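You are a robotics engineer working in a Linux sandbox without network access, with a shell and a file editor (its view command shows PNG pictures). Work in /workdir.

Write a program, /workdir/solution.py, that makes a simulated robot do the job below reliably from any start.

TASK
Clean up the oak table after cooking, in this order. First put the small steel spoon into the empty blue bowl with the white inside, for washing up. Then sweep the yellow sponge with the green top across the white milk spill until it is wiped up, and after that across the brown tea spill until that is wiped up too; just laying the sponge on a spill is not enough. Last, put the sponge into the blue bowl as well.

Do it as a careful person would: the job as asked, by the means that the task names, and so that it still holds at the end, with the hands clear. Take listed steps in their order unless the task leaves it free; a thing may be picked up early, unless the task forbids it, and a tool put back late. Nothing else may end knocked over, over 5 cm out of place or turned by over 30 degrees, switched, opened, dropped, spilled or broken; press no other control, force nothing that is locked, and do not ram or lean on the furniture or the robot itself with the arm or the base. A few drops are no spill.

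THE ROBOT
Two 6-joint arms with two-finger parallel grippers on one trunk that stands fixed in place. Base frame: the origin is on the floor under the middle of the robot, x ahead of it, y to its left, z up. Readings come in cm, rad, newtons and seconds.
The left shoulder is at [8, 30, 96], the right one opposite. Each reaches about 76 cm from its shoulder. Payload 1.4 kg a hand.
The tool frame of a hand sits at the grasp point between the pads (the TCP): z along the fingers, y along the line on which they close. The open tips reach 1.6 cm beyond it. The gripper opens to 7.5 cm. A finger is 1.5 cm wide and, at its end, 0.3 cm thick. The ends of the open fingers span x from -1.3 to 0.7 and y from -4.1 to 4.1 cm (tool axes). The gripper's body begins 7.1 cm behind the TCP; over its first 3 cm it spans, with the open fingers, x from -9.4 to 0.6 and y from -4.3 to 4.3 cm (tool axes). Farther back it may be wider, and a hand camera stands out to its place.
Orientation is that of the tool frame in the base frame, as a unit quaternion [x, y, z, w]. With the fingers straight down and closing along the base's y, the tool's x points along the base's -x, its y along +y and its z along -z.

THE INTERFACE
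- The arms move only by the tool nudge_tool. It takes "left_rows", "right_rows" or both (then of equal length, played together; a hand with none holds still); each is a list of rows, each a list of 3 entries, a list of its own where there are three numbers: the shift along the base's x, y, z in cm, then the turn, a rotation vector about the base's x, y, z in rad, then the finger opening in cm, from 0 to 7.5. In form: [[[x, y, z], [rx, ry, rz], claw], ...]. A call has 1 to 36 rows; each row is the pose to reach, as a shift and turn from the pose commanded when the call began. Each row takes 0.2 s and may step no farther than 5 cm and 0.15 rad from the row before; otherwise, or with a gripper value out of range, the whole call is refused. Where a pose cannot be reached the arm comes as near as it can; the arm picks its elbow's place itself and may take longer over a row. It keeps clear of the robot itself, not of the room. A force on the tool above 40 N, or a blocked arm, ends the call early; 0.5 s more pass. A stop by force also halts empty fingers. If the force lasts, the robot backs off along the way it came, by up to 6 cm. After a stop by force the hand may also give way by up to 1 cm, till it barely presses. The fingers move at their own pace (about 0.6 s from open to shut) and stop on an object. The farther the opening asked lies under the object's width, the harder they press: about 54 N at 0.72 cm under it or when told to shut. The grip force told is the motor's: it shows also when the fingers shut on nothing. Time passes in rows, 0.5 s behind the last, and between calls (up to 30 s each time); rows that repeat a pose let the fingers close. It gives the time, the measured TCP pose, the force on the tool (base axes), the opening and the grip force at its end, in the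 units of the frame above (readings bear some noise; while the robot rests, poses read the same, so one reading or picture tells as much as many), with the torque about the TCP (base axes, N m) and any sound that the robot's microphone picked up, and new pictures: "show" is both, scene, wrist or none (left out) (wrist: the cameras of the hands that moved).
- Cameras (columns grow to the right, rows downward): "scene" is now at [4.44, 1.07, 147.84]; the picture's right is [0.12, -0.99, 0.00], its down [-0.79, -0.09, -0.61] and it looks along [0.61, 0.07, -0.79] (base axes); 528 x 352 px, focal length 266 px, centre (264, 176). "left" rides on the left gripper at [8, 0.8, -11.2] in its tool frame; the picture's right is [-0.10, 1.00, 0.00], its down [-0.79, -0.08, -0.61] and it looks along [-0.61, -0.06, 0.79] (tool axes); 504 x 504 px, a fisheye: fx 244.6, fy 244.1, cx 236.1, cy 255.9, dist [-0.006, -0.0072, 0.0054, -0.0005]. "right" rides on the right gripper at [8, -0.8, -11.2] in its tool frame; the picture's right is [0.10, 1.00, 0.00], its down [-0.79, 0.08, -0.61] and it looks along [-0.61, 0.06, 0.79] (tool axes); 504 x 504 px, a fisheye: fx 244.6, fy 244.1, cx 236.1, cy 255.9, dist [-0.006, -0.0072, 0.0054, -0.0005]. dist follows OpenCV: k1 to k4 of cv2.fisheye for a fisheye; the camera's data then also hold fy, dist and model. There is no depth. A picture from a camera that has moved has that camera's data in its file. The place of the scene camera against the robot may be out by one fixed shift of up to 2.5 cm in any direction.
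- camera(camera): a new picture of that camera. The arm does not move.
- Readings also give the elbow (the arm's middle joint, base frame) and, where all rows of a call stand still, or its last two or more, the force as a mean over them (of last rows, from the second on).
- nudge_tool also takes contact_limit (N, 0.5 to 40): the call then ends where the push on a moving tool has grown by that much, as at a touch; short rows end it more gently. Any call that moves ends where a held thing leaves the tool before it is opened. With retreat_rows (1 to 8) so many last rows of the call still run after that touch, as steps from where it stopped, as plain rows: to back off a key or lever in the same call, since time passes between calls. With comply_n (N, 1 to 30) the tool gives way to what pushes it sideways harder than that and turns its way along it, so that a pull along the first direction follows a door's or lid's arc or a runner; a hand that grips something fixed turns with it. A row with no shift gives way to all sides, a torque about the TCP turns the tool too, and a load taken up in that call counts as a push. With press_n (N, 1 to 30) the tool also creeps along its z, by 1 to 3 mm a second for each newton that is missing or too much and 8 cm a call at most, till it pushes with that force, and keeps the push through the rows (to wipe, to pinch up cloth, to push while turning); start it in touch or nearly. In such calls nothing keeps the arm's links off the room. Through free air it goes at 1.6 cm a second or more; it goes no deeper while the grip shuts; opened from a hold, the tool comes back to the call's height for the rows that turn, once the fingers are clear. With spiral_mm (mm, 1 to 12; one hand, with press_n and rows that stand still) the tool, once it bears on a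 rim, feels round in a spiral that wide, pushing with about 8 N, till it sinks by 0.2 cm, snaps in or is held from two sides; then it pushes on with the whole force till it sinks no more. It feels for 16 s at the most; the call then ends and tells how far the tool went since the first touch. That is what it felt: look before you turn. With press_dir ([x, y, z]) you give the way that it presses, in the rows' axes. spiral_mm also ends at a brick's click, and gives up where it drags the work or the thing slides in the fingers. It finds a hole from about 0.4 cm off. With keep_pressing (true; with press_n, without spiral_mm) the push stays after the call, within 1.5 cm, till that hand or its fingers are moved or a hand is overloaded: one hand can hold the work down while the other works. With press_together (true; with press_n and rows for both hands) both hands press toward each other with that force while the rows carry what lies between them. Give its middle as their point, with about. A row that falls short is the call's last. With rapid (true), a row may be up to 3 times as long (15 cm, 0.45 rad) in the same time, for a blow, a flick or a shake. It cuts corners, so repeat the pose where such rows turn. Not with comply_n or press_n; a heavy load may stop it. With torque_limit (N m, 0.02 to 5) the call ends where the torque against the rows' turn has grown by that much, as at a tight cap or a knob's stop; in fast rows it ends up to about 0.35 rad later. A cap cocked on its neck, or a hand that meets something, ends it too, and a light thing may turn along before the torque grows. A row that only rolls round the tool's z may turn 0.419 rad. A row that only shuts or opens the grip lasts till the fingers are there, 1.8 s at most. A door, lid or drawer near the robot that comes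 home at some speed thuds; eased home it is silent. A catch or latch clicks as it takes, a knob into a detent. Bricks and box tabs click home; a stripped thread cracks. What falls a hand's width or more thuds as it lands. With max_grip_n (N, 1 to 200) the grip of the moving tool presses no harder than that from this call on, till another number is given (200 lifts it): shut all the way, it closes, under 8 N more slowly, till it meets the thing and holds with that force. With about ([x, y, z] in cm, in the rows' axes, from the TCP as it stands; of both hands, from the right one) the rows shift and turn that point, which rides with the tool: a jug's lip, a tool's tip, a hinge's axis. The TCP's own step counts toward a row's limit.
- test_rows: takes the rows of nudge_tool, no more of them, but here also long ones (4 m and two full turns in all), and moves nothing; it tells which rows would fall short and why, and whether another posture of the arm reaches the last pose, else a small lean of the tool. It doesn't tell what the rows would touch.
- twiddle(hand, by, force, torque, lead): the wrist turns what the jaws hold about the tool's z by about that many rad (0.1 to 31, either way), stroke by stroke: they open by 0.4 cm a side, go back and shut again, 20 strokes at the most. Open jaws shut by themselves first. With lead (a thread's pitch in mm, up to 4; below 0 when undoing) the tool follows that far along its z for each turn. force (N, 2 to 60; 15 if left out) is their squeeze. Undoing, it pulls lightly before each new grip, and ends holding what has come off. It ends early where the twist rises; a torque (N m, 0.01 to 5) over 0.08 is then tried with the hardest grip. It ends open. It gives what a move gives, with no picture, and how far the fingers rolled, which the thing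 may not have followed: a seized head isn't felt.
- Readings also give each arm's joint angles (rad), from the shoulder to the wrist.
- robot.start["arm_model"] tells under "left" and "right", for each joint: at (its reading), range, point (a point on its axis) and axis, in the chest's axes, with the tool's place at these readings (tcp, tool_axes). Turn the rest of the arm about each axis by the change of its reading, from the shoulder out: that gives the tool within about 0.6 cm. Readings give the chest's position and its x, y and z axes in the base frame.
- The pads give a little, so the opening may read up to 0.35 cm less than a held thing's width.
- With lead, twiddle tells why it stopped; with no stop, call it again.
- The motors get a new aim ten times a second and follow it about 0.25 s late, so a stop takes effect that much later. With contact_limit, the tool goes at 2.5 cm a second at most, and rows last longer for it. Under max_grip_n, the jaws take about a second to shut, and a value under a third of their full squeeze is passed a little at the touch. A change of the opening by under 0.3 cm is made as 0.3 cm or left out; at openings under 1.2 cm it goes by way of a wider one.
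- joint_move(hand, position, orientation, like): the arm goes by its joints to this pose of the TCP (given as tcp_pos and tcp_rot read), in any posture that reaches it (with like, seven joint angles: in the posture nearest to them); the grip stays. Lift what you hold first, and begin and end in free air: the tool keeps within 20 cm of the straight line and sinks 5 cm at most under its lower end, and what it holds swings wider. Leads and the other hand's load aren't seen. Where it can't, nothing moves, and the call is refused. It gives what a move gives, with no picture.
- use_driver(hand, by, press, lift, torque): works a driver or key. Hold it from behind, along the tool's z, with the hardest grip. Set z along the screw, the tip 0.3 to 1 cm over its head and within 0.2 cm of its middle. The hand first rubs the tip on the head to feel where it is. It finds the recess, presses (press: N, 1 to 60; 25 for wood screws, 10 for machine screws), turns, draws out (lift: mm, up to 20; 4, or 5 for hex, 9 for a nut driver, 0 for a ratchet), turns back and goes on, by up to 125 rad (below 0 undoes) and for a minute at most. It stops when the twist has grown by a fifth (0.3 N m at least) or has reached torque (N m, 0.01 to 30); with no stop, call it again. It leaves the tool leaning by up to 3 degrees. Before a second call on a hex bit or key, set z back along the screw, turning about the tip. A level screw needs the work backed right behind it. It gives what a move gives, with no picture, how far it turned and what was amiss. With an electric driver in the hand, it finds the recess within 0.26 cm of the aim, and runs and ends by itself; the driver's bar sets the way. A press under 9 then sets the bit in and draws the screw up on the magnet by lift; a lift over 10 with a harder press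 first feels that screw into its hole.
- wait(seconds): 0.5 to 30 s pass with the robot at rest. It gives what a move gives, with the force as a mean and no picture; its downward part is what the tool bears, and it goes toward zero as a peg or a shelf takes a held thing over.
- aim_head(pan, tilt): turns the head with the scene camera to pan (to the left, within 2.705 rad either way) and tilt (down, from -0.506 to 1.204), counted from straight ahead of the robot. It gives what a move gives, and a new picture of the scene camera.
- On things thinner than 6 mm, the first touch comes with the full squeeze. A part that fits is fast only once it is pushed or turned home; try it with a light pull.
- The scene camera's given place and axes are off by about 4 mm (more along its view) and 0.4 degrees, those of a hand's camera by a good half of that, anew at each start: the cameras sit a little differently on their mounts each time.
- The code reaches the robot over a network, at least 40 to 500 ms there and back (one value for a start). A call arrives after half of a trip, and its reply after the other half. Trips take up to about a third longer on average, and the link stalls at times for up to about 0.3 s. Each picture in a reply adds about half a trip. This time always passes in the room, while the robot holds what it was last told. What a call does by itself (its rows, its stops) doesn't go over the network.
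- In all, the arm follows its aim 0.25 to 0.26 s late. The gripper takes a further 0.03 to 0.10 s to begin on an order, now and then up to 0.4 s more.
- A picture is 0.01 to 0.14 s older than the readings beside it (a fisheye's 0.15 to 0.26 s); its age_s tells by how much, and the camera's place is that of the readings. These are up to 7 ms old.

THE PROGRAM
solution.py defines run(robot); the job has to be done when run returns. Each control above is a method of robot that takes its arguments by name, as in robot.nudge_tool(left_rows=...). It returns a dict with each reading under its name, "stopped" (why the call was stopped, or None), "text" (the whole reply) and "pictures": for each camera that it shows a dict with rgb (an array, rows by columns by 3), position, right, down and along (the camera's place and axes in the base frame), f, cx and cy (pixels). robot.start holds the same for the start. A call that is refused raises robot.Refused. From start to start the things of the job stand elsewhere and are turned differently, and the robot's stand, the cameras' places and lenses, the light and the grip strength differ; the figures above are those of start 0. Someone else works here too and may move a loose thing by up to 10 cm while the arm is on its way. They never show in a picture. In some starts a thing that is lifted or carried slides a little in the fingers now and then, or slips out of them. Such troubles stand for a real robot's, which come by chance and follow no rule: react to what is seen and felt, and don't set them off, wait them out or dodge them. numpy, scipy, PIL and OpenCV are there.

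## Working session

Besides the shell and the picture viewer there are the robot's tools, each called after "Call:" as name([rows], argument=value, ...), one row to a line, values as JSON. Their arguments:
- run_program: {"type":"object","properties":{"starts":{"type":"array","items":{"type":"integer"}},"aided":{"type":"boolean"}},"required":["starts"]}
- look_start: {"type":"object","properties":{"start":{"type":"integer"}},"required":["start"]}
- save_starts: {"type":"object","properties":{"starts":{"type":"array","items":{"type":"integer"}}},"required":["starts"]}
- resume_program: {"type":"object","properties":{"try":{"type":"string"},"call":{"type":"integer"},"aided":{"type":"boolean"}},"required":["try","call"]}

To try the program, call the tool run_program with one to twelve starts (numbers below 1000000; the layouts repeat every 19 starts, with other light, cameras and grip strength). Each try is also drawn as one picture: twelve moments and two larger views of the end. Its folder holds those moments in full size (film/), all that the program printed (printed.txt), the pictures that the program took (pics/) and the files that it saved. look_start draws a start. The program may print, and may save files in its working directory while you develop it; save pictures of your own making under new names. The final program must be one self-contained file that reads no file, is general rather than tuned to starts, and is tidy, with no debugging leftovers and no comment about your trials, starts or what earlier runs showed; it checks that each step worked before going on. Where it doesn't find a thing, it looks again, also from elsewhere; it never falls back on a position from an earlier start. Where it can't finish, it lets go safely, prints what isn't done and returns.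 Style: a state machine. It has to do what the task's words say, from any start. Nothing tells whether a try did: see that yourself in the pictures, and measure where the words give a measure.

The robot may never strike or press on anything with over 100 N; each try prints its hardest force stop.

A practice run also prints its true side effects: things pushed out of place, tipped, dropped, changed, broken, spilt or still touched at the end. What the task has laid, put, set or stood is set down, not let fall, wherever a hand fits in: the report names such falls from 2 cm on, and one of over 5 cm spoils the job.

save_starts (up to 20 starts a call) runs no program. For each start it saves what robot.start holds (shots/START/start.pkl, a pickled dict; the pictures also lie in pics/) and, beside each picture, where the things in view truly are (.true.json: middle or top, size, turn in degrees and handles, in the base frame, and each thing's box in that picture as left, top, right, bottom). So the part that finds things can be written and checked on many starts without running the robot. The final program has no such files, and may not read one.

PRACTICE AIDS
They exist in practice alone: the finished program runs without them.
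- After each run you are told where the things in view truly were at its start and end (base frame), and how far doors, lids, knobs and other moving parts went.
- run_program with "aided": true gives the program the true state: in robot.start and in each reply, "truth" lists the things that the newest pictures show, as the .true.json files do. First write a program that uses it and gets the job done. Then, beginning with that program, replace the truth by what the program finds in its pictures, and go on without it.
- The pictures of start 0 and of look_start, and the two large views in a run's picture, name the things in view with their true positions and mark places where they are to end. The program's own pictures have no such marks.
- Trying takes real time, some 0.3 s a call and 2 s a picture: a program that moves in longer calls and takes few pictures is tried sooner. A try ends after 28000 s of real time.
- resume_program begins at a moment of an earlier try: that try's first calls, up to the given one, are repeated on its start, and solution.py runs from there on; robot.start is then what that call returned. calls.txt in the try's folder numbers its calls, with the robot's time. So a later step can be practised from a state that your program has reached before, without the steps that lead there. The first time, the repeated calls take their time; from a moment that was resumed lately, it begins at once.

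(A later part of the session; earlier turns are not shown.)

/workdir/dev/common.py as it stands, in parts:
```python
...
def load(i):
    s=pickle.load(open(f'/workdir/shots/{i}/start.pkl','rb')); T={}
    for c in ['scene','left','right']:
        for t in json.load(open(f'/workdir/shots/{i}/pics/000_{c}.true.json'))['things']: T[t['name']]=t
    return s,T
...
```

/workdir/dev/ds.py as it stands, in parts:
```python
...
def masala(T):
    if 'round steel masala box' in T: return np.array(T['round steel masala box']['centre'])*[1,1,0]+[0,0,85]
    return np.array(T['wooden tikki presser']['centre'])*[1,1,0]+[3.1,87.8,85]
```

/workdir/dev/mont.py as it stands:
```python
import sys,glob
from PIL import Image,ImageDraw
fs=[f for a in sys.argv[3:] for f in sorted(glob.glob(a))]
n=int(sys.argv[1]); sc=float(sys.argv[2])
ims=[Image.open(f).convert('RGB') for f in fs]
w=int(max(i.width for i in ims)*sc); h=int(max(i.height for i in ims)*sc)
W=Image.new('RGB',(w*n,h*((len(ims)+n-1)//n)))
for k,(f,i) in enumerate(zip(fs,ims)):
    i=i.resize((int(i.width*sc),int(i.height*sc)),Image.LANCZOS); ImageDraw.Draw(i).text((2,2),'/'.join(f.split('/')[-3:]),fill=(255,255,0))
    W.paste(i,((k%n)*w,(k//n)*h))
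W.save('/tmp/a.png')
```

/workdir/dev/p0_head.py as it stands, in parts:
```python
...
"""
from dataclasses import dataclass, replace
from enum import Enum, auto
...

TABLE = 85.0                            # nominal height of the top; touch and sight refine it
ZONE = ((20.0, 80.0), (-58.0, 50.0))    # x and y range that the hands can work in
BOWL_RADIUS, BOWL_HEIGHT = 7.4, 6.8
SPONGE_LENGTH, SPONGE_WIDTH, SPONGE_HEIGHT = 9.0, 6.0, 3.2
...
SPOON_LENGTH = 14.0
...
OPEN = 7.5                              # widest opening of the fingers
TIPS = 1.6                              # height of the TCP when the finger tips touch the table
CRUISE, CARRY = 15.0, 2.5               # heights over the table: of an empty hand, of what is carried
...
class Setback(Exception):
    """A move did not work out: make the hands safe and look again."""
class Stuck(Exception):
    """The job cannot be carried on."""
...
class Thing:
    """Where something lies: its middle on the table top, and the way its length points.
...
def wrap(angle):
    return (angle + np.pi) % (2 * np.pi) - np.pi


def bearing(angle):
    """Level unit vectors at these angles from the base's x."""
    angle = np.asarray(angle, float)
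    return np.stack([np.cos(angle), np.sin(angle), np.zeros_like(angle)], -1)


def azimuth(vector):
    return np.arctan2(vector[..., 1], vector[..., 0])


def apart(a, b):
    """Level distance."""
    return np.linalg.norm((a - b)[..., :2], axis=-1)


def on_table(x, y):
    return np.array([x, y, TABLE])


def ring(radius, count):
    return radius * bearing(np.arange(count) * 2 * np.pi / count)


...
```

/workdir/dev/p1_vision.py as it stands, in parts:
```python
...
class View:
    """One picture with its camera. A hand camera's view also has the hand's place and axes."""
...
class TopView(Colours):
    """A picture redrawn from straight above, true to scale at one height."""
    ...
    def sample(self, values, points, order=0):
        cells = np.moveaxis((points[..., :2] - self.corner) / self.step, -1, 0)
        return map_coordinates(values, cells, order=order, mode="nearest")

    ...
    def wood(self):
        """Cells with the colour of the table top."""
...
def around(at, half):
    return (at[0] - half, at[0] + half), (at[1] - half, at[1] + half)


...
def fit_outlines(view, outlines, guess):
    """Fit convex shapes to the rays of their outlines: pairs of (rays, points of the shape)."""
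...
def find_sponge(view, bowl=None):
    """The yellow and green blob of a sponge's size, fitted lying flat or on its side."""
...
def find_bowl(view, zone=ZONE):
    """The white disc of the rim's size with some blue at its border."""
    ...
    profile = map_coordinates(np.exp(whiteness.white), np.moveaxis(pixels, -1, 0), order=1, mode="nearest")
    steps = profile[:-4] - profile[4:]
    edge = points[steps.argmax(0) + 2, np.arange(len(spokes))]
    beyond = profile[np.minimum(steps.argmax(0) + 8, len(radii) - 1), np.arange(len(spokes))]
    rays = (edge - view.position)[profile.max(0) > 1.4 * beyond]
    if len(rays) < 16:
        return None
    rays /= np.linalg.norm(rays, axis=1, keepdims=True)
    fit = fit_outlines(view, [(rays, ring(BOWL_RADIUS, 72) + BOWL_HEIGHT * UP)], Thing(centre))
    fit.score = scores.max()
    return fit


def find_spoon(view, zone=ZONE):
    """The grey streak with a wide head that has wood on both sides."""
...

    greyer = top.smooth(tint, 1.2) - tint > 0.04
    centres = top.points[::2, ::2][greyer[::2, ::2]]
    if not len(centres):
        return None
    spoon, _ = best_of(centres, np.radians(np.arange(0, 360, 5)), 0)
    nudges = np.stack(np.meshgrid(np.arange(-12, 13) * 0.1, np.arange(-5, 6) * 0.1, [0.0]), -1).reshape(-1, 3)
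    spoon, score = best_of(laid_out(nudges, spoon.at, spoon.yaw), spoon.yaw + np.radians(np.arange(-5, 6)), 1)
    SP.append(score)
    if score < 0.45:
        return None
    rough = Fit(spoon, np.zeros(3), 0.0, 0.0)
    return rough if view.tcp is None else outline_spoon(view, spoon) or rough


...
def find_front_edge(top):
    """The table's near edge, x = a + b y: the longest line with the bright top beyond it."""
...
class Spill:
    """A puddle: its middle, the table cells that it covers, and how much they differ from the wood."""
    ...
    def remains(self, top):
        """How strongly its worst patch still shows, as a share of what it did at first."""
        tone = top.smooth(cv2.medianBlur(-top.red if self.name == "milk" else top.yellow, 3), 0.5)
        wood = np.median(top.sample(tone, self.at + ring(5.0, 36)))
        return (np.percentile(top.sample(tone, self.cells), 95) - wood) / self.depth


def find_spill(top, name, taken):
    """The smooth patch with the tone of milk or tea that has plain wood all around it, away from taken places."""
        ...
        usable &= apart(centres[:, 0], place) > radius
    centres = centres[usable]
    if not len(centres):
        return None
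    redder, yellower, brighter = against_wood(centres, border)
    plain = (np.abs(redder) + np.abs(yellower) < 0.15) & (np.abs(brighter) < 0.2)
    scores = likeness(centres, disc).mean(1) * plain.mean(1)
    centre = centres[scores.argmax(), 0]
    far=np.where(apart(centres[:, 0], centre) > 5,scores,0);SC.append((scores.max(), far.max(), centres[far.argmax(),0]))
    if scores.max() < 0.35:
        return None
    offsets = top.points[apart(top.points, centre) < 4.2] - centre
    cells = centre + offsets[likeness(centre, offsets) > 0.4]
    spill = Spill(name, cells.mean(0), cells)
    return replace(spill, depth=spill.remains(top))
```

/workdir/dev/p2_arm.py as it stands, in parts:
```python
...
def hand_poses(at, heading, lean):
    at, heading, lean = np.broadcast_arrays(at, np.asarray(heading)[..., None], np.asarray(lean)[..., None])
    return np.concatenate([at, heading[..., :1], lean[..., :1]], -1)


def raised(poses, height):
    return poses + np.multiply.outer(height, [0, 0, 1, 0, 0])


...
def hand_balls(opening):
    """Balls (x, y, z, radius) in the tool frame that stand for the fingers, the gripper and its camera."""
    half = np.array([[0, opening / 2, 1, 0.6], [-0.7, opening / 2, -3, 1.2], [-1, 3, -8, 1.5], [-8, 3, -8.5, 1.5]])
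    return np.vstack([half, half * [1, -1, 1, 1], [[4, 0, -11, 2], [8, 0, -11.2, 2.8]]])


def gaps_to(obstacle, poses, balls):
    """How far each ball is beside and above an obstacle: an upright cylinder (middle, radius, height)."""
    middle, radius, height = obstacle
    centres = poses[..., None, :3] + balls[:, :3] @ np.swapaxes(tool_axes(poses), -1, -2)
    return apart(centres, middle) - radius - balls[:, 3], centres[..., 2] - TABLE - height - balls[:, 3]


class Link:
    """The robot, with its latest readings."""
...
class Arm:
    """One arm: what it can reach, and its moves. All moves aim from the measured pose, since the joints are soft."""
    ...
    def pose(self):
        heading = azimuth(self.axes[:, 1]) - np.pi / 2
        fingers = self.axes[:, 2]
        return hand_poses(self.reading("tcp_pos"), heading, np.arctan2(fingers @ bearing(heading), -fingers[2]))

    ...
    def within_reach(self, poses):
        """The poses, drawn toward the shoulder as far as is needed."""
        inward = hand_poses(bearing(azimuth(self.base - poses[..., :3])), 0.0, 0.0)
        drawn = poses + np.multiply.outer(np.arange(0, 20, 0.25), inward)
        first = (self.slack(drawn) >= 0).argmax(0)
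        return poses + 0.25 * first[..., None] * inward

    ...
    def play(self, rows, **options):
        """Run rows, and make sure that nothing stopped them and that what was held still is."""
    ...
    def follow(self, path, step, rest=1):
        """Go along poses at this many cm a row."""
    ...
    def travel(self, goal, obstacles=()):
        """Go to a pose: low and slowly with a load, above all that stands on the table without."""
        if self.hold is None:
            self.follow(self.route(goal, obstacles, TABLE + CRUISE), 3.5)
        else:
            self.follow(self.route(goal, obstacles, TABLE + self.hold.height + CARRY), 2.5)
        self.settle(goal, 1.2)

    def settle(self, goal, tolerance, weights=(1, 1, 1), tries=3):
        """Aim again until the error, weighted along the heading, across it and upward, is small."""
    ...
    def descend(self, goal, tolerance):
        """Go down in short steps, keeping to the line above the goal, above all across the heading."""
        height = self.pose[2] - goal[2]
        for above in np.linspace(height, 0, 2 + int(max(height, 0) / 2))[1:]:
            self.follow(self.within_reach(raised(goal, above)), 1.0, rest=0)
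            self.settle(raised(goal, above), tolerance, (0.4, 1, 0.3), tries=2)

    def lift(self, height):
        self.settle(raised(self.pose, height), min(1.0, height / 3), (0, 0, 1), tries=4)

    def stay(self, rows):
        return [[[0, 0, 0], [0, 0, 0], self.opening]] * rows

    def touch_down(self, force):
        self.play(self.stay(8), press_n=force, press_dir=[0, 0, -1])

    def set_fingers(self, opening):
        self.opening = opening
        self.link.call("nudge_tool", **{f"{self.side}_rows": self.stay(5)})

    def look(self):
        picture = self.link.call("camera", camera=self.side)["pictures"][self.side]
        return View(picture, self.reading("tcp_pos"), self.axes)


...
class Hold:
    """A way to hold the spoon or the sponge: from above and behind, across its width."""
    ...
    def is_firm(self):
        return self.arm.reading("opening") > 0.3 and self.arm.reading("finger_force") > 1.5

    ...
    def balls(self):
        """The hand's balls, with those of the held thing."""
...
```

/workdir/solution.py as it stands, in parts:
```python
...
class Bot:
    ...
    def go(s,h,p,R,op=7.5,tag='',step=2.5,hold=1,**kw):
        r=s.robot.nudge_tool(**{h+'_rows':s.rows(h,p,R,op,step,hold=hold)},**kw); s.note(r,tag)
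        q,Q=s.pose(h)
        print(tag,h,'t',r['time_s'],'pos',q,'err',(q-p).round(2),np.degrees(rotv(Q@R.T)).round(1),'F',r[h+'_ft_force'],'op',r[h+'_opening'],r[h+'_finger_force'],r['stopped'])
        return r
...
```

```bash
cd /workdir/dev; cat > p3_plan.py <<'E'


# ---------------------------------------------------------------- what is known, and plans

class Table:
    """What is known of the table. The scene camera's sights are corrected by how the hand cameras' differ."""

    def __init__(self):
        self.sighted = {}           # things by name, as the last survey saw them
        self.close = {}             # things that a hand camera has seen since
        self.spills = {}
        self.offsets = []
        self.top = self.edge = None

    @property
    def drift(self):
        return np.median(self.offsets, axis=0) if self.offsets else np.zeros(3)

    def place(self, name):
        if name in self.close:
            return self.close[name]
        return replace(self.sighted[name], at=self.sighted[name].at + self.drift)

    def calibrate(self, name):
        offset = self.close[name].at - self.sighted[name].at
        if apart(offset, self.drift) < 5:
            self.offsets.append(offset)

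    def lies_out(self, name):
        return name in self.sighted and not self.sighted[name].in_bowl

    def obstacles(self, *left_out):
        """Upright cylinders (middle, radius, height) for the things that a hand must not meet."""
        found = []
        if "bowl" in self.sighted and "bowl" not in left_out:
            bowl = self.place("bowl").at
            found.append((bowl, BOWL_RADIUS, BOWL_HEIGHT))
            if "spoon" in self.sighted and not self.lies_out("spoon"):
                found.append((bowl + BOWL_RADIUS * bearing(self.sighted["spoon"].yaw), 2.0, BOWL_HEIGHT + 2))
        if self.lies_out("sponge") and "sponge" not in left_out:
            sponge = self.place("sponge")
            height = SPONGE_WIDTH if sponge.on_side else SPONGE_HEIGHT
            found += [(sponge.at + end * bearing(sponge.yaw), 3.4, height) for end in (-2, 2)]
        return found

    def free_spots(self, name):
        """Places between the hands with room for the thing: bare, dry wood, well in from the edge."""
        radius = (SPOON_LENGTH if name == "spoon" else SPONGE_LENGTH) / 2 + 2
        bare = self.top.wood() | (apart(self.top.points, self.sighted[name].at) < radius)
        spots = self.top.points[::8, ::8].reshape(-1, 3)
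        probes = np.vstack([ring(radius * share, 16) for share in (0.3, 0.65, 1.0)])
        free = self.top.sample(bare.astype(np.float32), spots[:, None] + probes).mean(1) > 0.9
        free &= spots[:, 0] > self.edge[0] + self.edge[1] * spots[:, 1] + radius + 1
        free &= (np.abs(spots[:, 1]) < 27) & (spots[:, 0] < 60)
        for spill in self.spills.values():
            free &= apart(spots, spill.at) > radius + 4.5
        return spots[free] + self.drift


@dataclass
class Plan:
    """The hand poses that do a step with some hold, and how easy they are to reach."""
    ease: float
    poses: np.ndarray


class Planner:
    """Chooses hands, holds and poses. Ease is 1 for what is comfortable, and below 0 for what cannot be done."""

    YAWS = np.radians(np.arange(0, 360, 10))

    def __init__(self, arms, table):
        self.arms, self.table = arms, table

    def holds(self, name):
        return [Hold(name, arm, turn, lean, self.table.place(name).on_side)
                for arm in self.arms for turn in (0.0, np.pi) for lean in np.linspace(0, MAX_LEAN, 10)]

    def grasp_ease(self, hold, at, yaw):
        poses = hold.poses(at, yaw)
        ease = hold.arm.ease(poses, self.table.obstacles(hold.name), hand_balls(hold.spread))
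        return np.minimum(ease, hold.arm.slack(raised(poses, 4)) + 0.2)

    def use(self, hold, step):
        return self.wipe(hold, step) if step in SPILLS else self.stow(hold)

    def stow(self, hold):
        """The pose to let go at. The spoon goes in head down, its handle over the rim; the sponge along it."""
        arm, bowl, plans = hold.arm, self.table.place("bowl").at, []
        if hold.name == "spoon":
            ways = [(hold.poses(bowl + out * bearing(self.YAWS) + height * UP, self.YAWS, -slope), cost)
                    for out, height, slope, cost in ((1.8, 5.6, 0.26, 0.0), (0.8, 5.9, 0.1, 0.6))]
        else:
            skew = np.sin(self.YAWS - self.table.sighted["spoon"].yaw) ** 2
            ways = [(hold.poses(bowl + 3.9 * UP, self.YAWS), 0.4 * skew)]
        for poses, cost in ways:
            ease = np.min([arm.ease(poses, self.table.obstacles(hold.name), CAMERA_BALLS),
                           arm.slack(raised(poses, 3)) + 0.3, (poses[:, 4] + 0.2) / 0.15], axis=0) * (1 - cost)
            best = (ease - 0.05 * np.abs(wrap(poses[:, 3] - azimuth(bowl - arm.base)))).argmax()
            plans.append(Plan(ease[best], poses[best]))
        return max(plans, key=lambda plan: plan.ease)

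    def wipe(self, hold, name):
        """The two ends of a sideways stroke across the spill, as long as there is room for."""
        arm, table = hold.arm, self.table
        obstacles = table.obstacles("sponge")
        if name == "milk" and "tea" in table.spills:
            obstacles.append((table.spills["tea"].at + table.drift, 3.5, 1.0))
        marks = np.arange(-STROKE, STROKE + 1)
        spots = table.spills[name].at + table.drift + marks[:, None, None] * bearing(self.YAWS + np.pi / 2)
        poses = hold.poses(spots, self.YAWS)
        room = np.ones(poses.shape[:2])
        for lane in (-LANE, LANE):
            shifted = hold.poses(spots + lane * bearing(self.YAWS), self.YAWS)
            for obstacle in obstacles:
                room = np.minimum(room, np.maximum(*gaps_to(obstacle, shifted, hold.balls())).min(-1) / 2.5)
        slack = arm.slack(poses) + 0.2
        usable = (room > 0.4) & (slack > 0) | (np.abs(marks) <= 2)[:, None]
        before, after = (np.cumprod(half, 0).sum(0) - 1 for half in (usable[STROKE::-1], usable[STROKE:]))
        ease = np.minimum(room + 0.3, slack)[STROKE - 2:STROKE + 3].min(0).clip(None, 1)
        ease *= np.sqrt(before * after) / STROKE
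        best = (ease + 0.02 * slack[STROKE].clip(None, 3)).argmax()
        return Plan(ease[best], poses[[STROKE - before[best], STROKE + after[best]], best])

    @staticmethod
    def merit(hold, grasp, use):
        return np.minimum(grasp, use) + 0.25 * (grasp + use) - 0.15 * abs(hold.lean - 0.4)

    def choose(self, name, step):
        """The best hold on the thing, and whether it serves the step or only to lay the thing better."""
        thing = self.table.place(name)
        rated = [(hold, self.grasp_ease(hold, thing.at, thing.yaw), self.use(hold, step).ease)
                 for hold in self.holds(name)]
        best_use = max(use for _, _, use in rated)
        if best_use <= 0:
            raise Stuck(f"there is no way to {STEPS[step]} within the arms' reach")
        serving = [(hold, grasp, use) for hold, grasp, use in rated if grasp > 0.1 and use >= 0.45 * best_use]
        if serving:
            return max(serving, key=lambda option: self.merit(*option))[0], True
        hold, grasp, _ = max(rated, key=lambda option: self.merit(option[0], option[1], 1.0))
        if grasp < -0.1:
            raise Stuck(f"neither hand can get at the {name}")
        return hold, False

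    def rest(self, hold, step):
        """Where to lay the held thing down so that it can be taken up well for this step."""
        spots, yaws = self.table.free_spots(hold.name)[:, None], self.YAWS[::2]
        if not len(spots):
            raise Setback(f"there is no free place for the {hold.name}")
        later = np.full((len(spots), len(yaws)), -1.0)
        for other in self.holds(hold.name):
            use = self.use(other, step).ease
            if use > 0:
                later = np.maximum(later, self.merit(other, self.grasp_ease(other, spots, yaws), use))
        poses, now = hold.poses(spots, yaws), self.grasp_ease(hold, spots, yaws)
        start = hold.arm.pose
        scores = later + 0.6 * now - 10 * (now < 0.2) - 0.01 * apart(poses, start)
        scores -= 0.05 * np.abs(wrap(poses[..., 3] - start[3]))
        return poses[np.unravel_index(scores.argmax(), scores.shape)]
E
cat > p4_job.py <<'E'


# ---------------------------------------------------------------- the job

class State(Enum):
    SURVEY = auto()
    PICK = auto()
    STOW = auto()
    WIPE = auto()
    SET_DOWN = auto()
    RECOVER = auto()
    DONE = auto()


class Job:
    def __init__(self, robot):
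        self.link = Link(robot)
        self.arms = [Arm(self.link, side) for side in ("left", "right")]
        self.table = Table()
        self.planner = Planner(self.arms, self.table)
        self.open_steps = list(STEPS)
        self.attempts = Counter()
        self.wipes = {name: [] for name in SPILLS}      # what remained after each wipe
        self.unchecked = None                           # the step that was last carried out
        self.hold = self.serves = self.purpose = None

    def run(self):
        handlers = {State.SURVEY: self.survey, State.PICK: self.pick, State.STOW: self.stow, State.WIPE: self.wipe,
                    State.SET_DOWN: self.set_down, State.RECOVER: self.recover}
        state = State.SURVEY
        try:
            while state is not State.DONE:
                try:
                    state = handlers[state]()
                except Setback as setback:
                    print(f"Setback: {setback}.")
                    self.count("setbacks", 14)
                    state = State.RECOVER
            print("All is done.")
        except Stuck as stuck:
            self.give_up()
            print(f"Stopped, since {stuck}. Not done: {'; '.join(STEPS[step] for step in self.open_steps)}.")

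    def count(self, what, limit):
        self.attempts[what] += 1
        if self.attempts[what] > limit:
            raise Stuck(f"there were too many {what}")

    # SURVEY

    def survey(self):
        """Look at the table, tick off what is done, and choose the hold for the next step."""
        self.park()
        table = self.table
        spoon_yaw = table.sighted["spoon"].yaw if "spoon" in table.sighted else 0.0
        table.sighted, table.close, table.top = {}, {}, None
        for view in self.views():
            self.read(view, spoon_yaw)
            if not self.missing():
                break
        else:
            raise Stuck(f"the {self.missing()[0]} cannot be found")
        self.park()
        self.unchecked = None
        if not self.open_steps:
            return State.DONE
        self.purpose = self.open_steps[0]
        self.count(f"attempts to {STEPS[self.purpose]}", 8)
        self.hold, self.serves = self.planner.choose(tool_for(self.purpose), self.purpose)
        return State.PICK

    def park(self):
        for arm in self.arms:
            if np.linalg.norm(arm.pose[:3] - arm.rest[:3]) > 4:
                arm.travel(arm.rest)

    def views(self):
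        """Views of the table: from the head at several angles, then from each hand."""
        for pan, tilt in HEAD_POSES:
            yield View(self.link.call("aim_head", pan=pan, tilt=tilt)["pictures"]["scene"])
        for arm in self.arms:
            for x, inward in ((38, 15), (48, 28)):
                at = np.array([x, arm.base[1] - np.sign(arm.base[1]) * inward, TABLE + 22])
                arm.travel(hand_poses(at, azimuth(at - arm.base), 0.35))
                view = arm.look()
                view.position, view.tcp = view.position - self.table.drift, view.tcp - self.table.drift
                yield view
            self.park()

    def read(self, view, spoon_yaw):
        """Add what this view shows to what is known."""
        table, sighted = self.table, self.table.sighted
        top = TopView(view, TABLE)
        if table.top is None:
            table.top, table.edge = top, find_front_edge(top)
            if self.unchecked in SPILLS:
                self.wipes[self.unchecked].append(table.spills[self.unchecked].remains(top))
        for name, find in (("bowl", lambda: find_bowl(view)), ("spoon", lambda: find_spoon(view)),
                           ("sponge", lambda: find_sponge(view, sighted.get("bowl")))):
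            fit = None if name in sighted else find()
            if fit is not None:
                sighted[name] = fit.thing
        if "bowl" in sighted and "spoon" not in sighted and self.attempts["spoon stowed"]:
            sighted["spoon"] = Thing(sighted["bowl"].at, spoon_yaw, in_bowl=True)
        taken = [(thing.at, 10 if name == "bowl" else 6) for name, thing in sighted.items()]
        for name in SPILLS:
            spill = None if name in table.spills else find_spill(top, name, taken)
            if spill is not None:
                table.spills[name] = spill
        self.open_steps = [step for step in STEPS if not self.is_done(step)]

    def is_done(self, step):
        if step in SPILLS:
            left = self.wipes[step]
            return bool(left) and (left[-1] < 0.3 or len(left) > 1 and left[-2] - 0.1 < left[-1] < 0.55)
        return step in self.table.sighted and self.table.sighted[step].in_bowl

    def missing(self):
        known = {*self.table.sighted, *self.table.spills}
        return [name for name in ("bowl", *STEPS) if name not in known]

    # PICK

    def pick(self):
        """Centre the hand over the thing by its own camera, take hold and lift."""
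        hold, table = self.hold, self.table
        arm, name = hold.arm, hold.name

        def grasp():
            thing = table.place(name)
            if self.planner.grasp_ease(hold, thing.at, thing.yaw) < -0.25:
                raise Setback(f"the {name} no longer lies well for this hold")
            return hold.poses(thing.at, thing.yaw)

        arm.opening = OPEN
        clear = TIPS + 1.2 + (1.5 if name == "spoon" else SPONGE_WIDTH if hold.on_side else SPONGE_HEIGHT)
        arm.travel(raised(grasp(), clear + 4 - hold.height), table.obstacles())
        for _ in range(3):
            if self.look_at(arm, name)[1] < 3.5:
                break
            arm.follow(arm.within_reach(raised(grasp(), clear + 4 - hold.height)), 2.5)
        arm.descend(raised(grasp(), clear - hold.height), 0.8)
        if self.look_at(arm, name)[1] > 2.5:
            raise Setback(f"the {name} has moved")
        table.calibrate(name)
        arm.opening = hold.spread
        arm.settle(raised(grasp(), clear - hold.height), 0.3, (0.3, 1, 0.2), tries=4)
        arm.descend(raised(grasp(), TIPS + 1.2 - hold.height), 0.4)
        arm.touch_down(3)
        if hold.height > TIPS:
            arm.lift(hold.height - TIPS)
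        arm.set_fingers(hold.squeeze)
        if not hold.is_firm():
            raise Setback(f"the {arm.side} hand missed the {name}")
        arm.hold = hold
        arm.lift(CARRY)
        if not self.serves:
            return State.SET_DOWN
        return State.WIPE if self.purpose in SPILLS else State.STOW

    def look_at(self, arm, name):
        """Find a thing with the hand's camera; gives the fit, and how far that is from where it was taken to be."""
        view, before = arm.look(), self.table.place(name)
        if name == "sponge":
            fit = find_sponge(view)
        else:
            fit = (find_bowl if name == "bowl" else find_spoon)(view, around(before.at, 20))
        if fit is None or np.linalg.norm(fit.tilt) > 0.2 or fit.thing.on_side != before.on_side:
            raise Setback(f"the {arm.side} hand does not see the {name} as it was")
        if name == "sponge":
            fit.thing.yaw = before.yaw + wrap(2 * (fit.thing.yaw - before.yaw)) / 2
        self.table.close[name] = fit.thing
        return fit, apart(fit.thing.at, before.at)

    # STOW

    def stow(self):
        """Carry the thing over the bowl, centre it by the hand's camera, lower it in and let go."""
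        hold, table = self.hold, self.table
        arm = hold.arm

        def release():
            plan = self.planner.stow(hold)
            if plan.ease < -0.1:
                raise Setback("the bowl is out of reach with this hold")
            return plan.poses

        for _ in range(3):
            goal = release()
            arm.travel(raised(goal, TABLE + 14 - goal[2]), table.obstacles(hold.name))
            fit, moved = self.look_at(arm, "bowl")
            if moved < 3:
                break
        table.calibrate("bowl")
        goal = raised(release(), -np.clip(fit.rise, -0.7, 0.7))
        arm.settle(raised(goal, arm.pose[2] - goal[2] - 1), 0.6, (1, 1, 0))
        arm.descend(goal, 0.5)
        if hold.name == "spoon":
            table.sighted["spoon"].yaw = goal[3] - hold.turn
            self.attempts["spoon stowed"] += 1
        self.let_go(arm, 2.8 if hold.name == "spoon" else OPEN)
        return State.SURVEY

    def let_go(self, arm, opening):
        """Open the fingers and draw them straight up, slowly while they are beside the thing."""
        arm.hold = None
        arm.set_fingers(opening)
        arm.follow(arm.within_reach(raised(arm.pose, np.linspace(0, 6, 7))), 1.2)

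    # WIPE

    def wipe(self):
        """Press the sponge on the table beside the spill and sweep it to and fro, in three lanes."""
        hold, arm = self.hold, self.hold.arm
        ends = self.planner.wipe(hold, self.purpose).poses
        forward = hand_poses(bearing(ends[0, 3]), 0.0, 0.0)
        lanes = [np.linspace(*ends, 12) + shift * forward for shift in (0, 0, LANE, LANE, -LANE, -LANE)]
        passes = [arm.within_reach(lane[::-1] if number % 2 else lane) for number, lane in enumerate(lanes)]
        aim = passes[0][0]
        arm.travel(raised(aim, CARRY), self.table.obstacles("sponge"))
        arm.descend(raised(aim, 0.8), 0.7)
        self.unchecked = self.purpose
        arm.touch_down(WIPE_FORCE)
        for poses in passes:
            rows = [[(pose[:3] - aim[:3]).tolist(), [0, 0, 0], arm.opening] for pose in poses]
            arm.play(rows, press_n=WIPE_FORCE, press_dir=[0, 0, -1])
            aim = poses[-1]
        arm.lift(CARRY)
        self.purpose = list(STEPS)[list(STEPS).index(self.purpose) + 1]
        return State.SET_DOWN

    # SET_DOWN

    def set_down(self):
        """Lay the held thing on a free place, turned to suit what it is needed for next."""
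        hold, arm = self.hold, self.hold.arm
        goal = self.planner.rest(hold, self.purpose)
        arm.travel(raised(goal, CARRY), self.table.obstacles(hold.name))
        arm.descend(raised(goal, 0.8), 1.0)
        arm.touch_down(2)
        self.let_go(arm, hold.spread)
        return State.SURVEY

    # RECOVER

    def recover(self):
        """Free the hands after a setback."""
        for arm in self.arms:
            if arm.hold is not None:
                arm.lift(max(0.5, TABLE + arm.hold.height + CARRY - arm.pose[2]))
                return State.SET_DOWN
            if arm.pose[2] < TABLE + 10:
                self.let_go(arm, max(arm.opening, self.hold.spread if self.hold else OPEN))
        return State.SURVEY

    def give_up(self):
        """Put down what is held and take the hands away, as far as that can still be done."""
        with suppress(Setback):
            if self.recover() is State.SET_DOWN:
                self.set_down()
        for arm in self.arms:
            if arm.hold is not None:
                with suppress(Setback):
                    arm.play(arm.stay(30), press_n=3, press_dir=[0, 0, -1])
                with suppress(Setback):
                    self.let_go(arm, arm.hold.spread)
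        with suppress(Setback):
            self.park()


def tool_for(step):
    return "spoon" if step == "spoon" else "sponge"


def run(robot):
    Job(robot).run()
E
python3 - <<'E'
s=open('/workdir/dev/p0_head.py').read()
s=s.replace("from dataclasses import","from collections import Counter\nfrom contextlib import suppress\nfrom dataclasses import")
s=s.replace("TABLE = 85.0 ",'''STEPS = {"spoon": "put the spoon into the bowl", "milk": "wipe up the milk",
         "tea": "wipe up the tea", "sponge": "put the sponge into the bowl"}
SPILLS = ("milk", "tea")
HEAD_POSES = ((0.0, 0.95), (0.0, 0.8), (0.35, 0.9), (-0.35, 0.9), (0.0, 1.15))

TABLE = 85.0 ''')
s=s.replace("UP = np","""MAX_LEAN = 0.79                         # beyond this the hand's camera comes too near the table
STROKE, LANE = 7, 1.5                   # a wipe goes this far to each side of a spill, in lanes this far apart
WIPE_FORCE = 5
CAMERA_BALLS = np.array([[4, 0, -11, 2], [8, 0, -11.2, 2.8]])
UP = np""")
open('/workdir/dev/p0_head.py','w').write(s)
s=open('/workdir/dev/p2_arm.py').read()
s=s.replace("[[4, 0, -11, 2], [8, 0, -11.2, 2.8]]])","CAMERA_BALLS])")
open('/workdir/dev/p2_arm.py','w').write(s)
s=open('/workdir/dev/p1_vision.py').read()
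s=s.replace("    SP.append(score)\n","    DBG('spoon score', score)\n")
s=s.replace("    far=np.where(apart(centres[:, 0], centre) > 5,scores,0);SC.append((scores.max(), far.max(), centres[far.argmax(),0]))\n","    DBG(name + ' score', scores.max(), np.where(apart(centres[:, 0], centre) > 5, scores, 0).max())\n")
s=s.replace("    fit = fit_outlines(view, [(rays, ring(BOWL_RADIUS, 72) + BOWL_HEIGHT * UP)], Thing(centre))\n    fit.score = scores.max()\n    return fit\n","    DBG('bowl score', scores.max())\n    return fit_outlines(view, [(rays, ring(BOWL_RADIUS, 72) + BOWL_HEIGHT * UP)], Thing(centre))\n")
open('/workdir/dev/p1_vision.py','w').write(s)
E
cat > devwrap.py <<'E'


# ---- development wrapper
import pickle, traceback
np.set_printoptions(suppress=True, precision=2, linewidth=200)
LOG=[]; TRUTH={}; NOW=['start']
TN={'spoon':'steel spice spoon','sponge':'sponge','bowl':'cereal bowl'}
def DBG(*a): print('  #',*[np.round(x,2) if not isinstance(x,str) and x is not None else x for x in a])
def _note(tag,r):
    LOG.append((tag,r))
    for t in r.get('truth') or []: TRUTH[t['name']]=t
_call=Link.call
def call(self,control,**k):
    r=_call(self,control,**k); _note(NOW[0],r)
    for side in('left','right'):
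        rows=k.get(side+'_rows')
        if rows:
            a=Arm(self,side); p=a.pose
            print(f"    c{len(LOG)-1} t{r['time_s']} {side[0]} n{len(rows)}{' P' if 'press_n' in k else ''} d{np.round(rows[-1][0],1)} -> {p[:3]} h{np.degrees(p[3]):.0f} l{np.degrees(p[4]):.0f} F{r[side+'_ft_force']} op{r[side+'_opening']} g{r[side+'_finger_force']}",r['stopped'] or '',[q for q in r if 'reach' in q or 'sound' in q or 'hear' in q] or '')
    return r
Link.call=call
def _truth(name,at):
    t=TRUTH.get(TN[name]); return '' if t is None else f"err {at[:2]-t['centre'][:2]} z{t['centre'][2]}"
def _state(n):
    f=getattr(Job,n)
    def g(self):
        NOW[0]=n; print('STATE',n,'call',len(LOG)-1,self.purpose); s=f(self)
        if n=='survey':
            for k,t in self.table.sighted.items(): print('  seen',k,t.at[:2],f'{np.degrees(t.yaw):.0f}','side'*t.on_side,'in'*t.in_bowl,_truth(k,t.at))
            print('  spills',{k:v.at[:2] for k,v in self.table.spills.items()},'left',{k:np.round(v,2) for k,v in self.wipes.items()},'drift',self.table.drift[:2])
            if s is State.PICK: h=self.hold; print('  hold',h.name,h.arm.side,f'turn {h.turn:.1f} lean {np.degrees(h.lean):.0f}',self.serves)
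        return s
    setattr(Job,n,g)
for n in('survey','pick','stow','wipe','set_down','recover'): _state(n)
_look=Job.look_at
def look_at(self,arm,name):
    f,m=_look(self,arm,name); print(f'  look c{len(LOG)-1}',name,f.thing.at[:2],f'{np.degrees(f.thing.yaw):.0f} moved {m:.1f} tilt',np.degrees(f.tilt[:2]).round(1),f'rise {f.rise:.1f} misfit {f.misfit:.1f}',_truth(name,f.thing.at)); return f,m
Job.look_at=look_at
_run=run
def run(robot):
    _note('start',robot.start)
    try: _run(robot)
    finally: pickle.dump(LOG,open('log.pkl','wb'))
E
cat > build.sh <<'E'
#!/bin/bash
cd /workdir/dev
if [ "$1" = final ]; then cat p0_head.py p1_vision.py p2_arm.py p3_plan.py p4_job.py | grep -v '^ *DBG(' > ../solution.py
else cat p0_head.py p1_vision.py p2_arm.py p3_plan.py p4_job.py devwrap.py > ../solution.py; fi
python3 -m pyflakes ../solution.py 2>/dev/null; python3 -m py_compile ../solution.py && wc -l ../solution.py; rm -rf ../__pycache__
E
chmod +x build.sh
cat > lib.py <<'E'
DB=[]
def DBG(*a): DB.append(a)
exec(''.join(open('/workdir/dev/'+f).read() for f in('p0_head.py','p1_vision.py','p2_arm.py','p3_plan.py','p4_job.py')))
np.set_printoptions(suppress=True,precision=2,linewidth=200)
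def syaw(g):
    k=np.array(g['corners'])[:,:2]; e=max([k[1]-k[0],k[2]-k[1]],key=np.linalg.norm); return np.arctan2(e[1],e[0])
E
cat > tp.py <<'E'
from lib import *; from common import load,IDS; from ds import masala; import time
for i in IDS:
    s,T=load(i)
    class R: start=s
    j=Job(R); t=j.table; m=masala(T) if ('round steel masala box' in T or 'wooden tikki presser' in T) else on_table(76.1,44.3)
    P=lambda n: on_table(*T[n]['centre'][:2])
    t.sighted={'bowl':Thing(P('cereal bowl')),'spoon':Thing(P('steel spice spoon'),np.radians(T['steel spice spoon']['yaw'])),'sponge':Thing(P('sponge'),syaw(T['sponge']))}
    t.spills={'milk':Spill('milk',m+[-14,-26.6,0],None),'tea':Spill('tea',m+[-10,-42.3,0],None)}
    o=f'{i} '; t0=time.time()
    for step in STEPS:
        n=tool_for(step); h,ok=j.planner.choose(n,step); th=t.place(n); p=j.planner.use(h,step)
        o+=f"| {step} {h.arm.side[0]} t{h.turn:.0f} l{np.degrees(h.lean):.0f} g{j.planner.grasp_ease(h,th.at,th.yaw):.1f} u{p.ease:.1f}{'' if ok else ' RELOC'} "
        if step in SPILLS: o+=f'len{apart(*p.poses):.0f} '
        if step=='spoon': t.sighted['spoon']=Thing(P('cereal bowl'),p.poses[3]-h.turn,in_bowl=True)
    print(o,f'{time.time()-t0:.1f}')
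E
./build.sh; python3 tp.py
```

```text
1171 ../solution.py
0 | spoon r t0 l25 g0.9 u0.6 | milk l t3 l35 g1.0 u1.0 len14 | tea l t3 l45 g1.0 u0.5 len14 | sponge l t3 l25 g1.0 u-2.1 RELOC  0.4
1 | spoon r t0 l20 g1.0 u1.0 | milk l t3 l25 g1.0 u1.0 len14 | tea l t3 l40 g1.0 u1.0 len14 | sponge r t0 l35 g0.6 u1.0  0.4
2 | spoon r t3 l30 g1.0 u1.0 | milk l t3 l35 g1.0 u1.0 len14 | tea l t3 l45 g1.0 u0.5 len14 | sponge l t3 l25 g1.0 u-3.2 RELOC  0.4
3 | spoon r t0 l20 g0.9 u1.0 | milk l t3 l25 g1.0 u1.0 len14 | tea r t3 l40 g1.0 u1.0 len14 | sponge r t3 l40 g1.0 u1.0  0.5
4 | spoon r t3 l25 g1.0 u1.0 | milk l t3 l25 g1.0 u1.0 len14 | tea l t3 l40 g1.0 u1.0 len14 | sponge l t3 l25 g1.0 u-2.0 RELOC  0.4
5 | spoon r t3 l40 g1.0 u1.0 | milk l t3 l30 g1.0 u1.0 len14 | tea r t0 l35 g1.0 u1.0 len14 | sponge r t0 l30 g0.9 u0.9  0.7
6 | spoon r t3 l35 g1.0 u1.0 | milk l t3 l35 g1.0 u1.0 len14 | tea l t3 l25 g1.0 u-0.7 RELOC len4 | sponge l t3 l25 g1.0 u-3.9 RELOC  0.7
7 | spoon r t3 l25 g1.0 u1.0 | milk l t3 l25 g1.0 u1.0 len14 | tea l t3 l35 g1.0 u0.8 len12 | sponge r t3 l30 g1.0 u0.9  0.7
9 | spoon r t3 l25 g1.0 u1.0 | milk l t3 l25 g1.0 u1.0 len14 | tea l t3 l35 g1.0 u1.0 len14 | sponge r t3 l40 g1.0 u0.9  0.7
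10 | spoon r t3 l25 g1.0 u1.0 | milk l t3 l25 g1.0 u1.0 len14 | tea l t3 l35 g1.0 u1.0 len14 | sponge r t3 l40 g1.0 u0.9  0.7
11 | spoon r t3 l25 g1.0 u1.0 | milk l t3 l30 g1.0 u1.0 len14 | tea l t3 l45 g1.0 u1.0 len14 | sponge r t3 l45 g0.6 u0.9  0.7
12 | spoon r t3 l25 g1.0 u1.0 | milk l t3 l25 g1.0 u1.0 len14 | tea r t0 l30 g1.0 u1.0 len14 | sponge r t0 l15 g1.0 u1.0  0.7
13 | spoon r t3 l25 g1.0 u1.0 | milk l t3 l25 g1.0 u1.0 len14 | tea l t3 l40 g1.0 u1.0 len14 | sponge l t3 l25 g1.0 u-2.1 RELOC  0.7
14 | spoon r t3 l25 g1.0 u1.0 | milk l t3 l25 g1.0 u1.0 len14 | tea l t3 l40 g1.0 u1.0 len14 | sponge l t3 l25 g1.0 u-3.2 RELOC  0.7
15 | spoon r t3 l40 g1.0 u1.0 | milk l t3 l25 g1.0 u1.0 len14 | tea l t3 l45 g1.0 u1.0 len14 | sponge l t3 l25 g1.0 u-3.2 RELOC  0.7
16 | spoon r t0 l20 g1.0 u1.0 | milk l t3 l35 g1.0 u1.0 len14 | tea l t3 l45 g1.0 u0.5 len14 | sponge l t3 l25 g1.0 u-2.7 RELOC  0.7
17 | spoon r t0 l45 g0.9 u0.1 RELOC | milk l t3 l35 g1.0 u1.0 len14 | tea r t3 l45 g1.0 u0.6 len13 | sponge r t3 l25 g1.0 u1.0  0.6
18 | spoon r t0 l20 g1.0 u1.0 | milk r t3 l45 g1.0 u1.0 len14 | tea r t3 l35 g1.0 u1.0 len14 | sponge r t3 l25 g1.0 u1.0  0.7
```

Call:
run_program(starts=[1], aided=true)

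```text
start 1: the program ran to its end; ended at 162 s after 70 calls; force stops 0; side effects: sponge was laid on the spill, not wiped over it; picture: runs/007_start1/film.png
truly, at the start (base frame, cm): steel spice spoon middle [42.8, -6.2, 85.6], turned -39.0 degrees; cereal bowl middle [51.2, -28.6, 88.4], turned -109.0 degrees; sponge middle [33.8, 10.6, 86.6]; salt cup middle [60.6, 40.2, 86.8], turned -90.0 degrees; red chilli powder cup middle [64.0, 33.3, 86.8], turned -90.0 degrees; round steel masala box middle [66.1, 39.3, 86.7], turned -90.0 degrees; turmeric cup middle [64.8, 46.1, 86.8], turned -90.0 degrees; coriander powder cup middle [70.7, 34.6, 86.8], turned -90.0 degrees; dry mango powder cup middle [70.6, 42.0, 86.8], turned -90.0 degrees; wooden tikki presser middle [63.0, -48.5, 90.8], turned -90.0 degrees; long dried red chilli middle [68.9, -26.5, 85.5], turned -90.0 degrees; boiled plump grey arbi middle [74.7, 3.4, 86.7]; hob's higher key middle [75.0, 57.5, 90.8], slid to -0.0 (shut 0.0, open 0.2)
truly, at the end (base frame, cm): steel spice spoon middle [53.9, -28.4, 89.5], turned 7.0 degrees; cereal bowl middle [51.2, -28.6, 88.4], turned -109.0 degrees; sponge middle [33.8, 10.6, 86.6]; salt cup middle [60.6, 40.2, 86.8], turned -90.0 degrees; wooden tikki presser middle [63.0, -48.5, 90.8], turned -90.0 degrees; turmeric cup middle [64.8, 46.1, 86.8], turned -90.0 degrees; red chilli powder cup middle [64.0, 33.3, 86.8], turned -90.0 degrees; round steel masala box middle [66.1, 39.3, 86.7], turned -90.0 degrees
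truly, parts that move: hob's higher key slides from 0 (shut) to 2 (open) mm: -0 at the start, -0 to -0 on the way, -0 at the end; hob's lower key slides from 0 (shut) to 2 (open) mm: -0 at the start, -0 to -0 on the way, -0 at the end
.2 l n15 d[-39.1  14.6   5.5] -> [ 27.9   44.51 103.3 ] h28 l17 F[0.5, -0.3, -2.4] op7.5 g0.0  
  # bowl score 0.99
  # spoon score 0.5
  seen bowl [ 52.24 -28.24] 8   err [1.04 0.36] z88.4
  seen spoon [69.08 30.72] 350   err [15.18 59.12] z89.5
  seen sponge [34.78 10.78] 133   err [0.98 0.18] z86.6
  spills {'milk': array([53.25, 13.06]), 'tea': array([57.74, -3.06])} left {'milk': array([], dtype=float64), 'tea': array([], dtype=float64)} drift [-1.19  0.27]
  hold spoon left turn 0.0 lean 45 False
STATE pick call 56 spoon
    c57 t133.9 l n17 d[ 41.8 -13.9 -10. ] -> [69.33 30.96 94.71] h-9 l47 F[1.8, -0.2, 1.8] op7.5 g0.1  
    c58 t135.0 l n2 d[ 0.3 -0.4 -1.4] -> [69.86 30.8  92.88] h-10 l45 F[-11.5, -1.0, -2.1] op7.5 g0.1  
  # spoon score 0.32
Setback: the left hand does not see the spoon as it was.
STATE recover call 59 spoon
    c60 t137.5 l n5 d[0 0 0] -> [69.88 30.79 92.9 ] h-10 l45 F[-7.7, -0.2, -1.6] op7.5 g0.0  
    c61 t139.6 l n7 d[-2.5 -0.   6. ] -> [67.25 30.71 97.66] h-10 l44 F[13.0, 1.4, 2.4] op7.5 g0.1  
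STATE survey call 61 spoon
    c62 t143.2 l n15 d[-39.2  14.3   5.3] -> [ 28.17  44.59 103.26] h27 l17 F[1.3, -0.7, -0.8] op7.5 g0.0  
  # bowl score 0.99
  # spoon score 0.47
  seen bowl [ 52.25 -28.24] 8   err [1.05 0.36] z88.4
  seen spoon [68.8 30.8] 340   err [14.9 59.2] z89.5
  seen sponge [34.78 10.79] 133   err [0.98 0.19] z86.6
  spills {'milk': array([53.25, 13.06]), 'tea': array([57.74, -3.06])} left {'milk': array([], dtype=float64), 'tea': array([], dtype=float64)} drift [-1.19  0.27]
  hold spoon left turn 0.0 lean 45 False
STATE pick call 63 spoon
    c64 t151.5 l n16 d[ 40.8 -14.3 -10. ] -> [68.94 30.84 94.69] h-19 l46 F[-2.7, 0.0, 1.0] op7.5 g0.0  
    c65 t152.5 l n2 d[ 0.1 -0.6 -1.4] -> [68.89 30.2  93.14] h-20 l45 F[-2.5, 0.1, 0.2] op7.5 g0.1  
  # spoon score 0.29
Setback: the left hand does not see the spoon as it was.
STATE recover call 66 spoon
    c67 t155.1 l n5 d[0 0 0] -> [68.89 30.18 93.13] h-20 l45 F[-1.3, -0.6, 0.6] op7.5 g0.1  
    c68 t157.1 l n7 d[-2.2 -0.   6. ] -> [66.91 30.07 97.98] h-20 l45 F[8.1, 0.3, 1.4] op7.5 g0.0  
STATE survey call 68 spoon
    c69 t160.8 l n15 d[-38.9  14.9   5. ] -> [ 27.78  44.81 103.15] h27 l17 F[2.1, -0.1, -0.2] op7.5 g0.1  
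  # bowl score 0.99
  # spoon score 0.46
STATE recover call 70 spoon
Stopped, since there were too many attempts to put the spoon into the bowl. Not done: put the spoon into the bowl; wipe up the milk; wipe up the tea; put the sponge into the bowl.
```

```bash
cd /workdir; head -48 runs/007_start1/printed.txt | cut -c1-170; ls runs/007_start1/pics | grep png | head -12 | tr '\n' ' '; python3 dev/mont.py 3 0.85 $(ls runs/007_start1/pics/*.png | sed -n '4,9p')
```

```text
STATE survey call 0 None
    c1 t2.8 l n11 d[-11.8  14.9  14.4] -> [ 27.96  44.9  102.62] h29 l17 F[-0.7, -1.8, -3.8] op7.5 g0.0  
    c2 t5.7 r n11 d[ -2.6 -14.7  14.5] -> [ 28.02 -44.78 102.84] h-29 l16 F[-0.3, 2.3, -1.9] op7.5 g0.1  
  # bowl score 1.0
  # spoon score 0.74
  # milk score 1.0 0.25
  # tea score 0.78 0.26
  seen bowl [ 52.32 -28.27] 9   err [1.12 0.33] z88.4
  seen spoon [44.13 -5.85] 319   err [1.33 0.35] z85.6
  seen sponge [34.69 10.79] 133   err [0.89 0.19] z86.6
  spills {'milk': array([53.25, 13.06]), 'tea': array([57.74, -3.06])} left {'milk': array([], dtype=float64), 'tea': array([], dtype=float64)} drift [0. 0.]
  hold spoon right turn 0.0 lean 20 True
STATE pick call 3 spoon
    c4 t15.4 r n17 d[17.8 37.4 -9.5] -> [45.91 -7.51 94.09] h-41 l20 F[-0.6, -0.2, 1.8] op7.5 g0.0  
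  # spoon score 0.83
  look c5 spoon [43.27 -5.54] 317 moved 0.9 tilt [-1.2 -0.1] rise -1.2 misfit 0.8 err [0.47 0.66] z85.6
    c6 t17.0 r n2 d[-1.   0.4 -1.6] -> [44.96 -7.17 92.32] h-43 l20 F[2.9, 2.1, 2.1] op7.5 g0.0  
    c7 t18.0 r n2 d[-0.   0.1 -1.4] -> [44.97 -7.1  90.87] h-43 l20 F[6.4, 3.3, 2.5] op7.5 g0.1  
    c8 t19.1 r n2 d[-0.  -0.  -1.6] -> [44.9  -7.14 88.88] h-43 l20 F[0.8, -0.3, 0.3] op7.5 g0.1  
  # spoon score 0.82
  look c9 spoon [43.05 -5.45] 317 moved 0.2 tilt [-2.4 -0.9] rise -0.7 misfit 0.9 err [0.25 0.75] z85.6
    c10 t20.7 r n2 d[-0.2  0.1 -1.1] -> [44.94 -7.09 88.18] h-43 l20 F[-3.3, -2.6, 0.1] op4.5 g0.2  
    c11 t22.9 r n8 P d[0 0 0] -> [44.98 -6.99 86.94] h-43 l20 F[2.7, 1.0, 5.1] op4.5 g0.1  
    c12 t24.9 r n5 d[0 0 0] -> [45.22 -6.78 86.9 ] h-43 l20 F[-1.3, -0.3, 3.7] op1.22 g52.1  
    c13 t26.1 r n3 d[0.  0.  2.5] -> [44.66 -7.16 87.93] h-43 l20 F[-3.3, -1.7, -1.3] op1.22 g51.8  
    c14 t27.2 r n2 d[0.6 0.4 1.5] -> [45.12 -6.74 88.92] h-43 l20 F[0.0, -0.6, -2.0] op1.22 g52.3  
STATE stow call 14 spoon
    c15 t30.4 r n13 d[  9.7 -21.1  10.1] -> [ 55.08 -27.7   98.85] h0 l34 F[1.1, 0.2, -3.3] op1.2 g52.1  
  # bowl score 0.97
  look c16 bowl [ 51.01 -28.13] 1 moved 0.4 tilt [-1.4  0.8] rise -0.3 misfit 0.3 err [-0.19  0.47] z88.4
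    c17 t31.9 r n2 d[-0.5 -0.4 -1. ] -> [ 54.64 -27.94  98.47] h0 l36 F[6.2, 0.7, 2.4] op1.2 g51.7  
    c18 t32.9 r n2 d[-0.  -0.2 -1.8] -> [ 54.52 -28.1   96.83] h0 l35 F[4.6, 0.2, 0.8] op1.2 g52.2  
    c19 t33.9 r n2 d[ 0.1 -0.  -2. ] -> [ 54.73 -28.1   95.6 ] h0 l36 F[1.4, 0.2, 2.4] op1.2 g52.3  
    c20 t35.2 r n3 d[-0.1 -0.  -2.5] -> [ 54.62 -28.27  92.98] h0 l35 F[-0.8, 0.7, 2.0] op1.2 g52.2  
    c21 t37.0 r n5 d[0 0 0] -> [ 54.61 -28.29  92.93] h-0 l35 F[-1.4, 0.6, 1.4] op2.8 g0.2  
    c22 t39.0 r n7 d[0. 0. 6.] -> [ 54.65 -28.31  97.75] h-0 l34 F[1.1, 0.6, -1.2] op2.8 g0.1  
STATE survey call 22 spoon
    c23 t42.1 r n12 d[-26.6 -16.7   5.2] -> [ 27.97 -45.25 103.42] h-29 l17 F[0.8, -0.2, -2.6] op2.8 g0.1  
  # bowl score 0.99
  # spoon score 0.51
  seen bowl [ 52.24 -28.24] 8   err [1.04 0.36] z88.4
  seen spoon [68.8 30.8] 341   err [14.7 59.2] z89.6
  seen sponge [34.81 10.81] 133   err [1.01 0.21] z86.6
  spills {'milk': array([53.25, 13.06]), 'tea': array([57.74, -3.06])} left {'milk': array([], dtype=float64), 'tea': array([], dtype=float64)} drift [-1.19  0.27]
  hold spoon left turn 0.0 lean 45 False
STATE pick call 24 spoon
    c25 t50.7 l n17 d[ 41.3 -14.6  -9.5] -> [69.25 30.42 94.6 ] h-19 l46 F[-1.5, -0.5, 2.3] op7.5 g0.2  
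    c26 t51.7 l n2 d[ 0.  -0.1 -1.3] -> [69.16 30.27 92.57] h-19 l45 F[-12.1, -1.5, -2.6] op7.5 g0.0  
000_left.png 000_right.png 000_scene.png 004_scene.png 007_right.png 011_right.png 020_right.png 031_scene.png 035_left.png 040_scene.png 043_left.png 048_scene.png 
```

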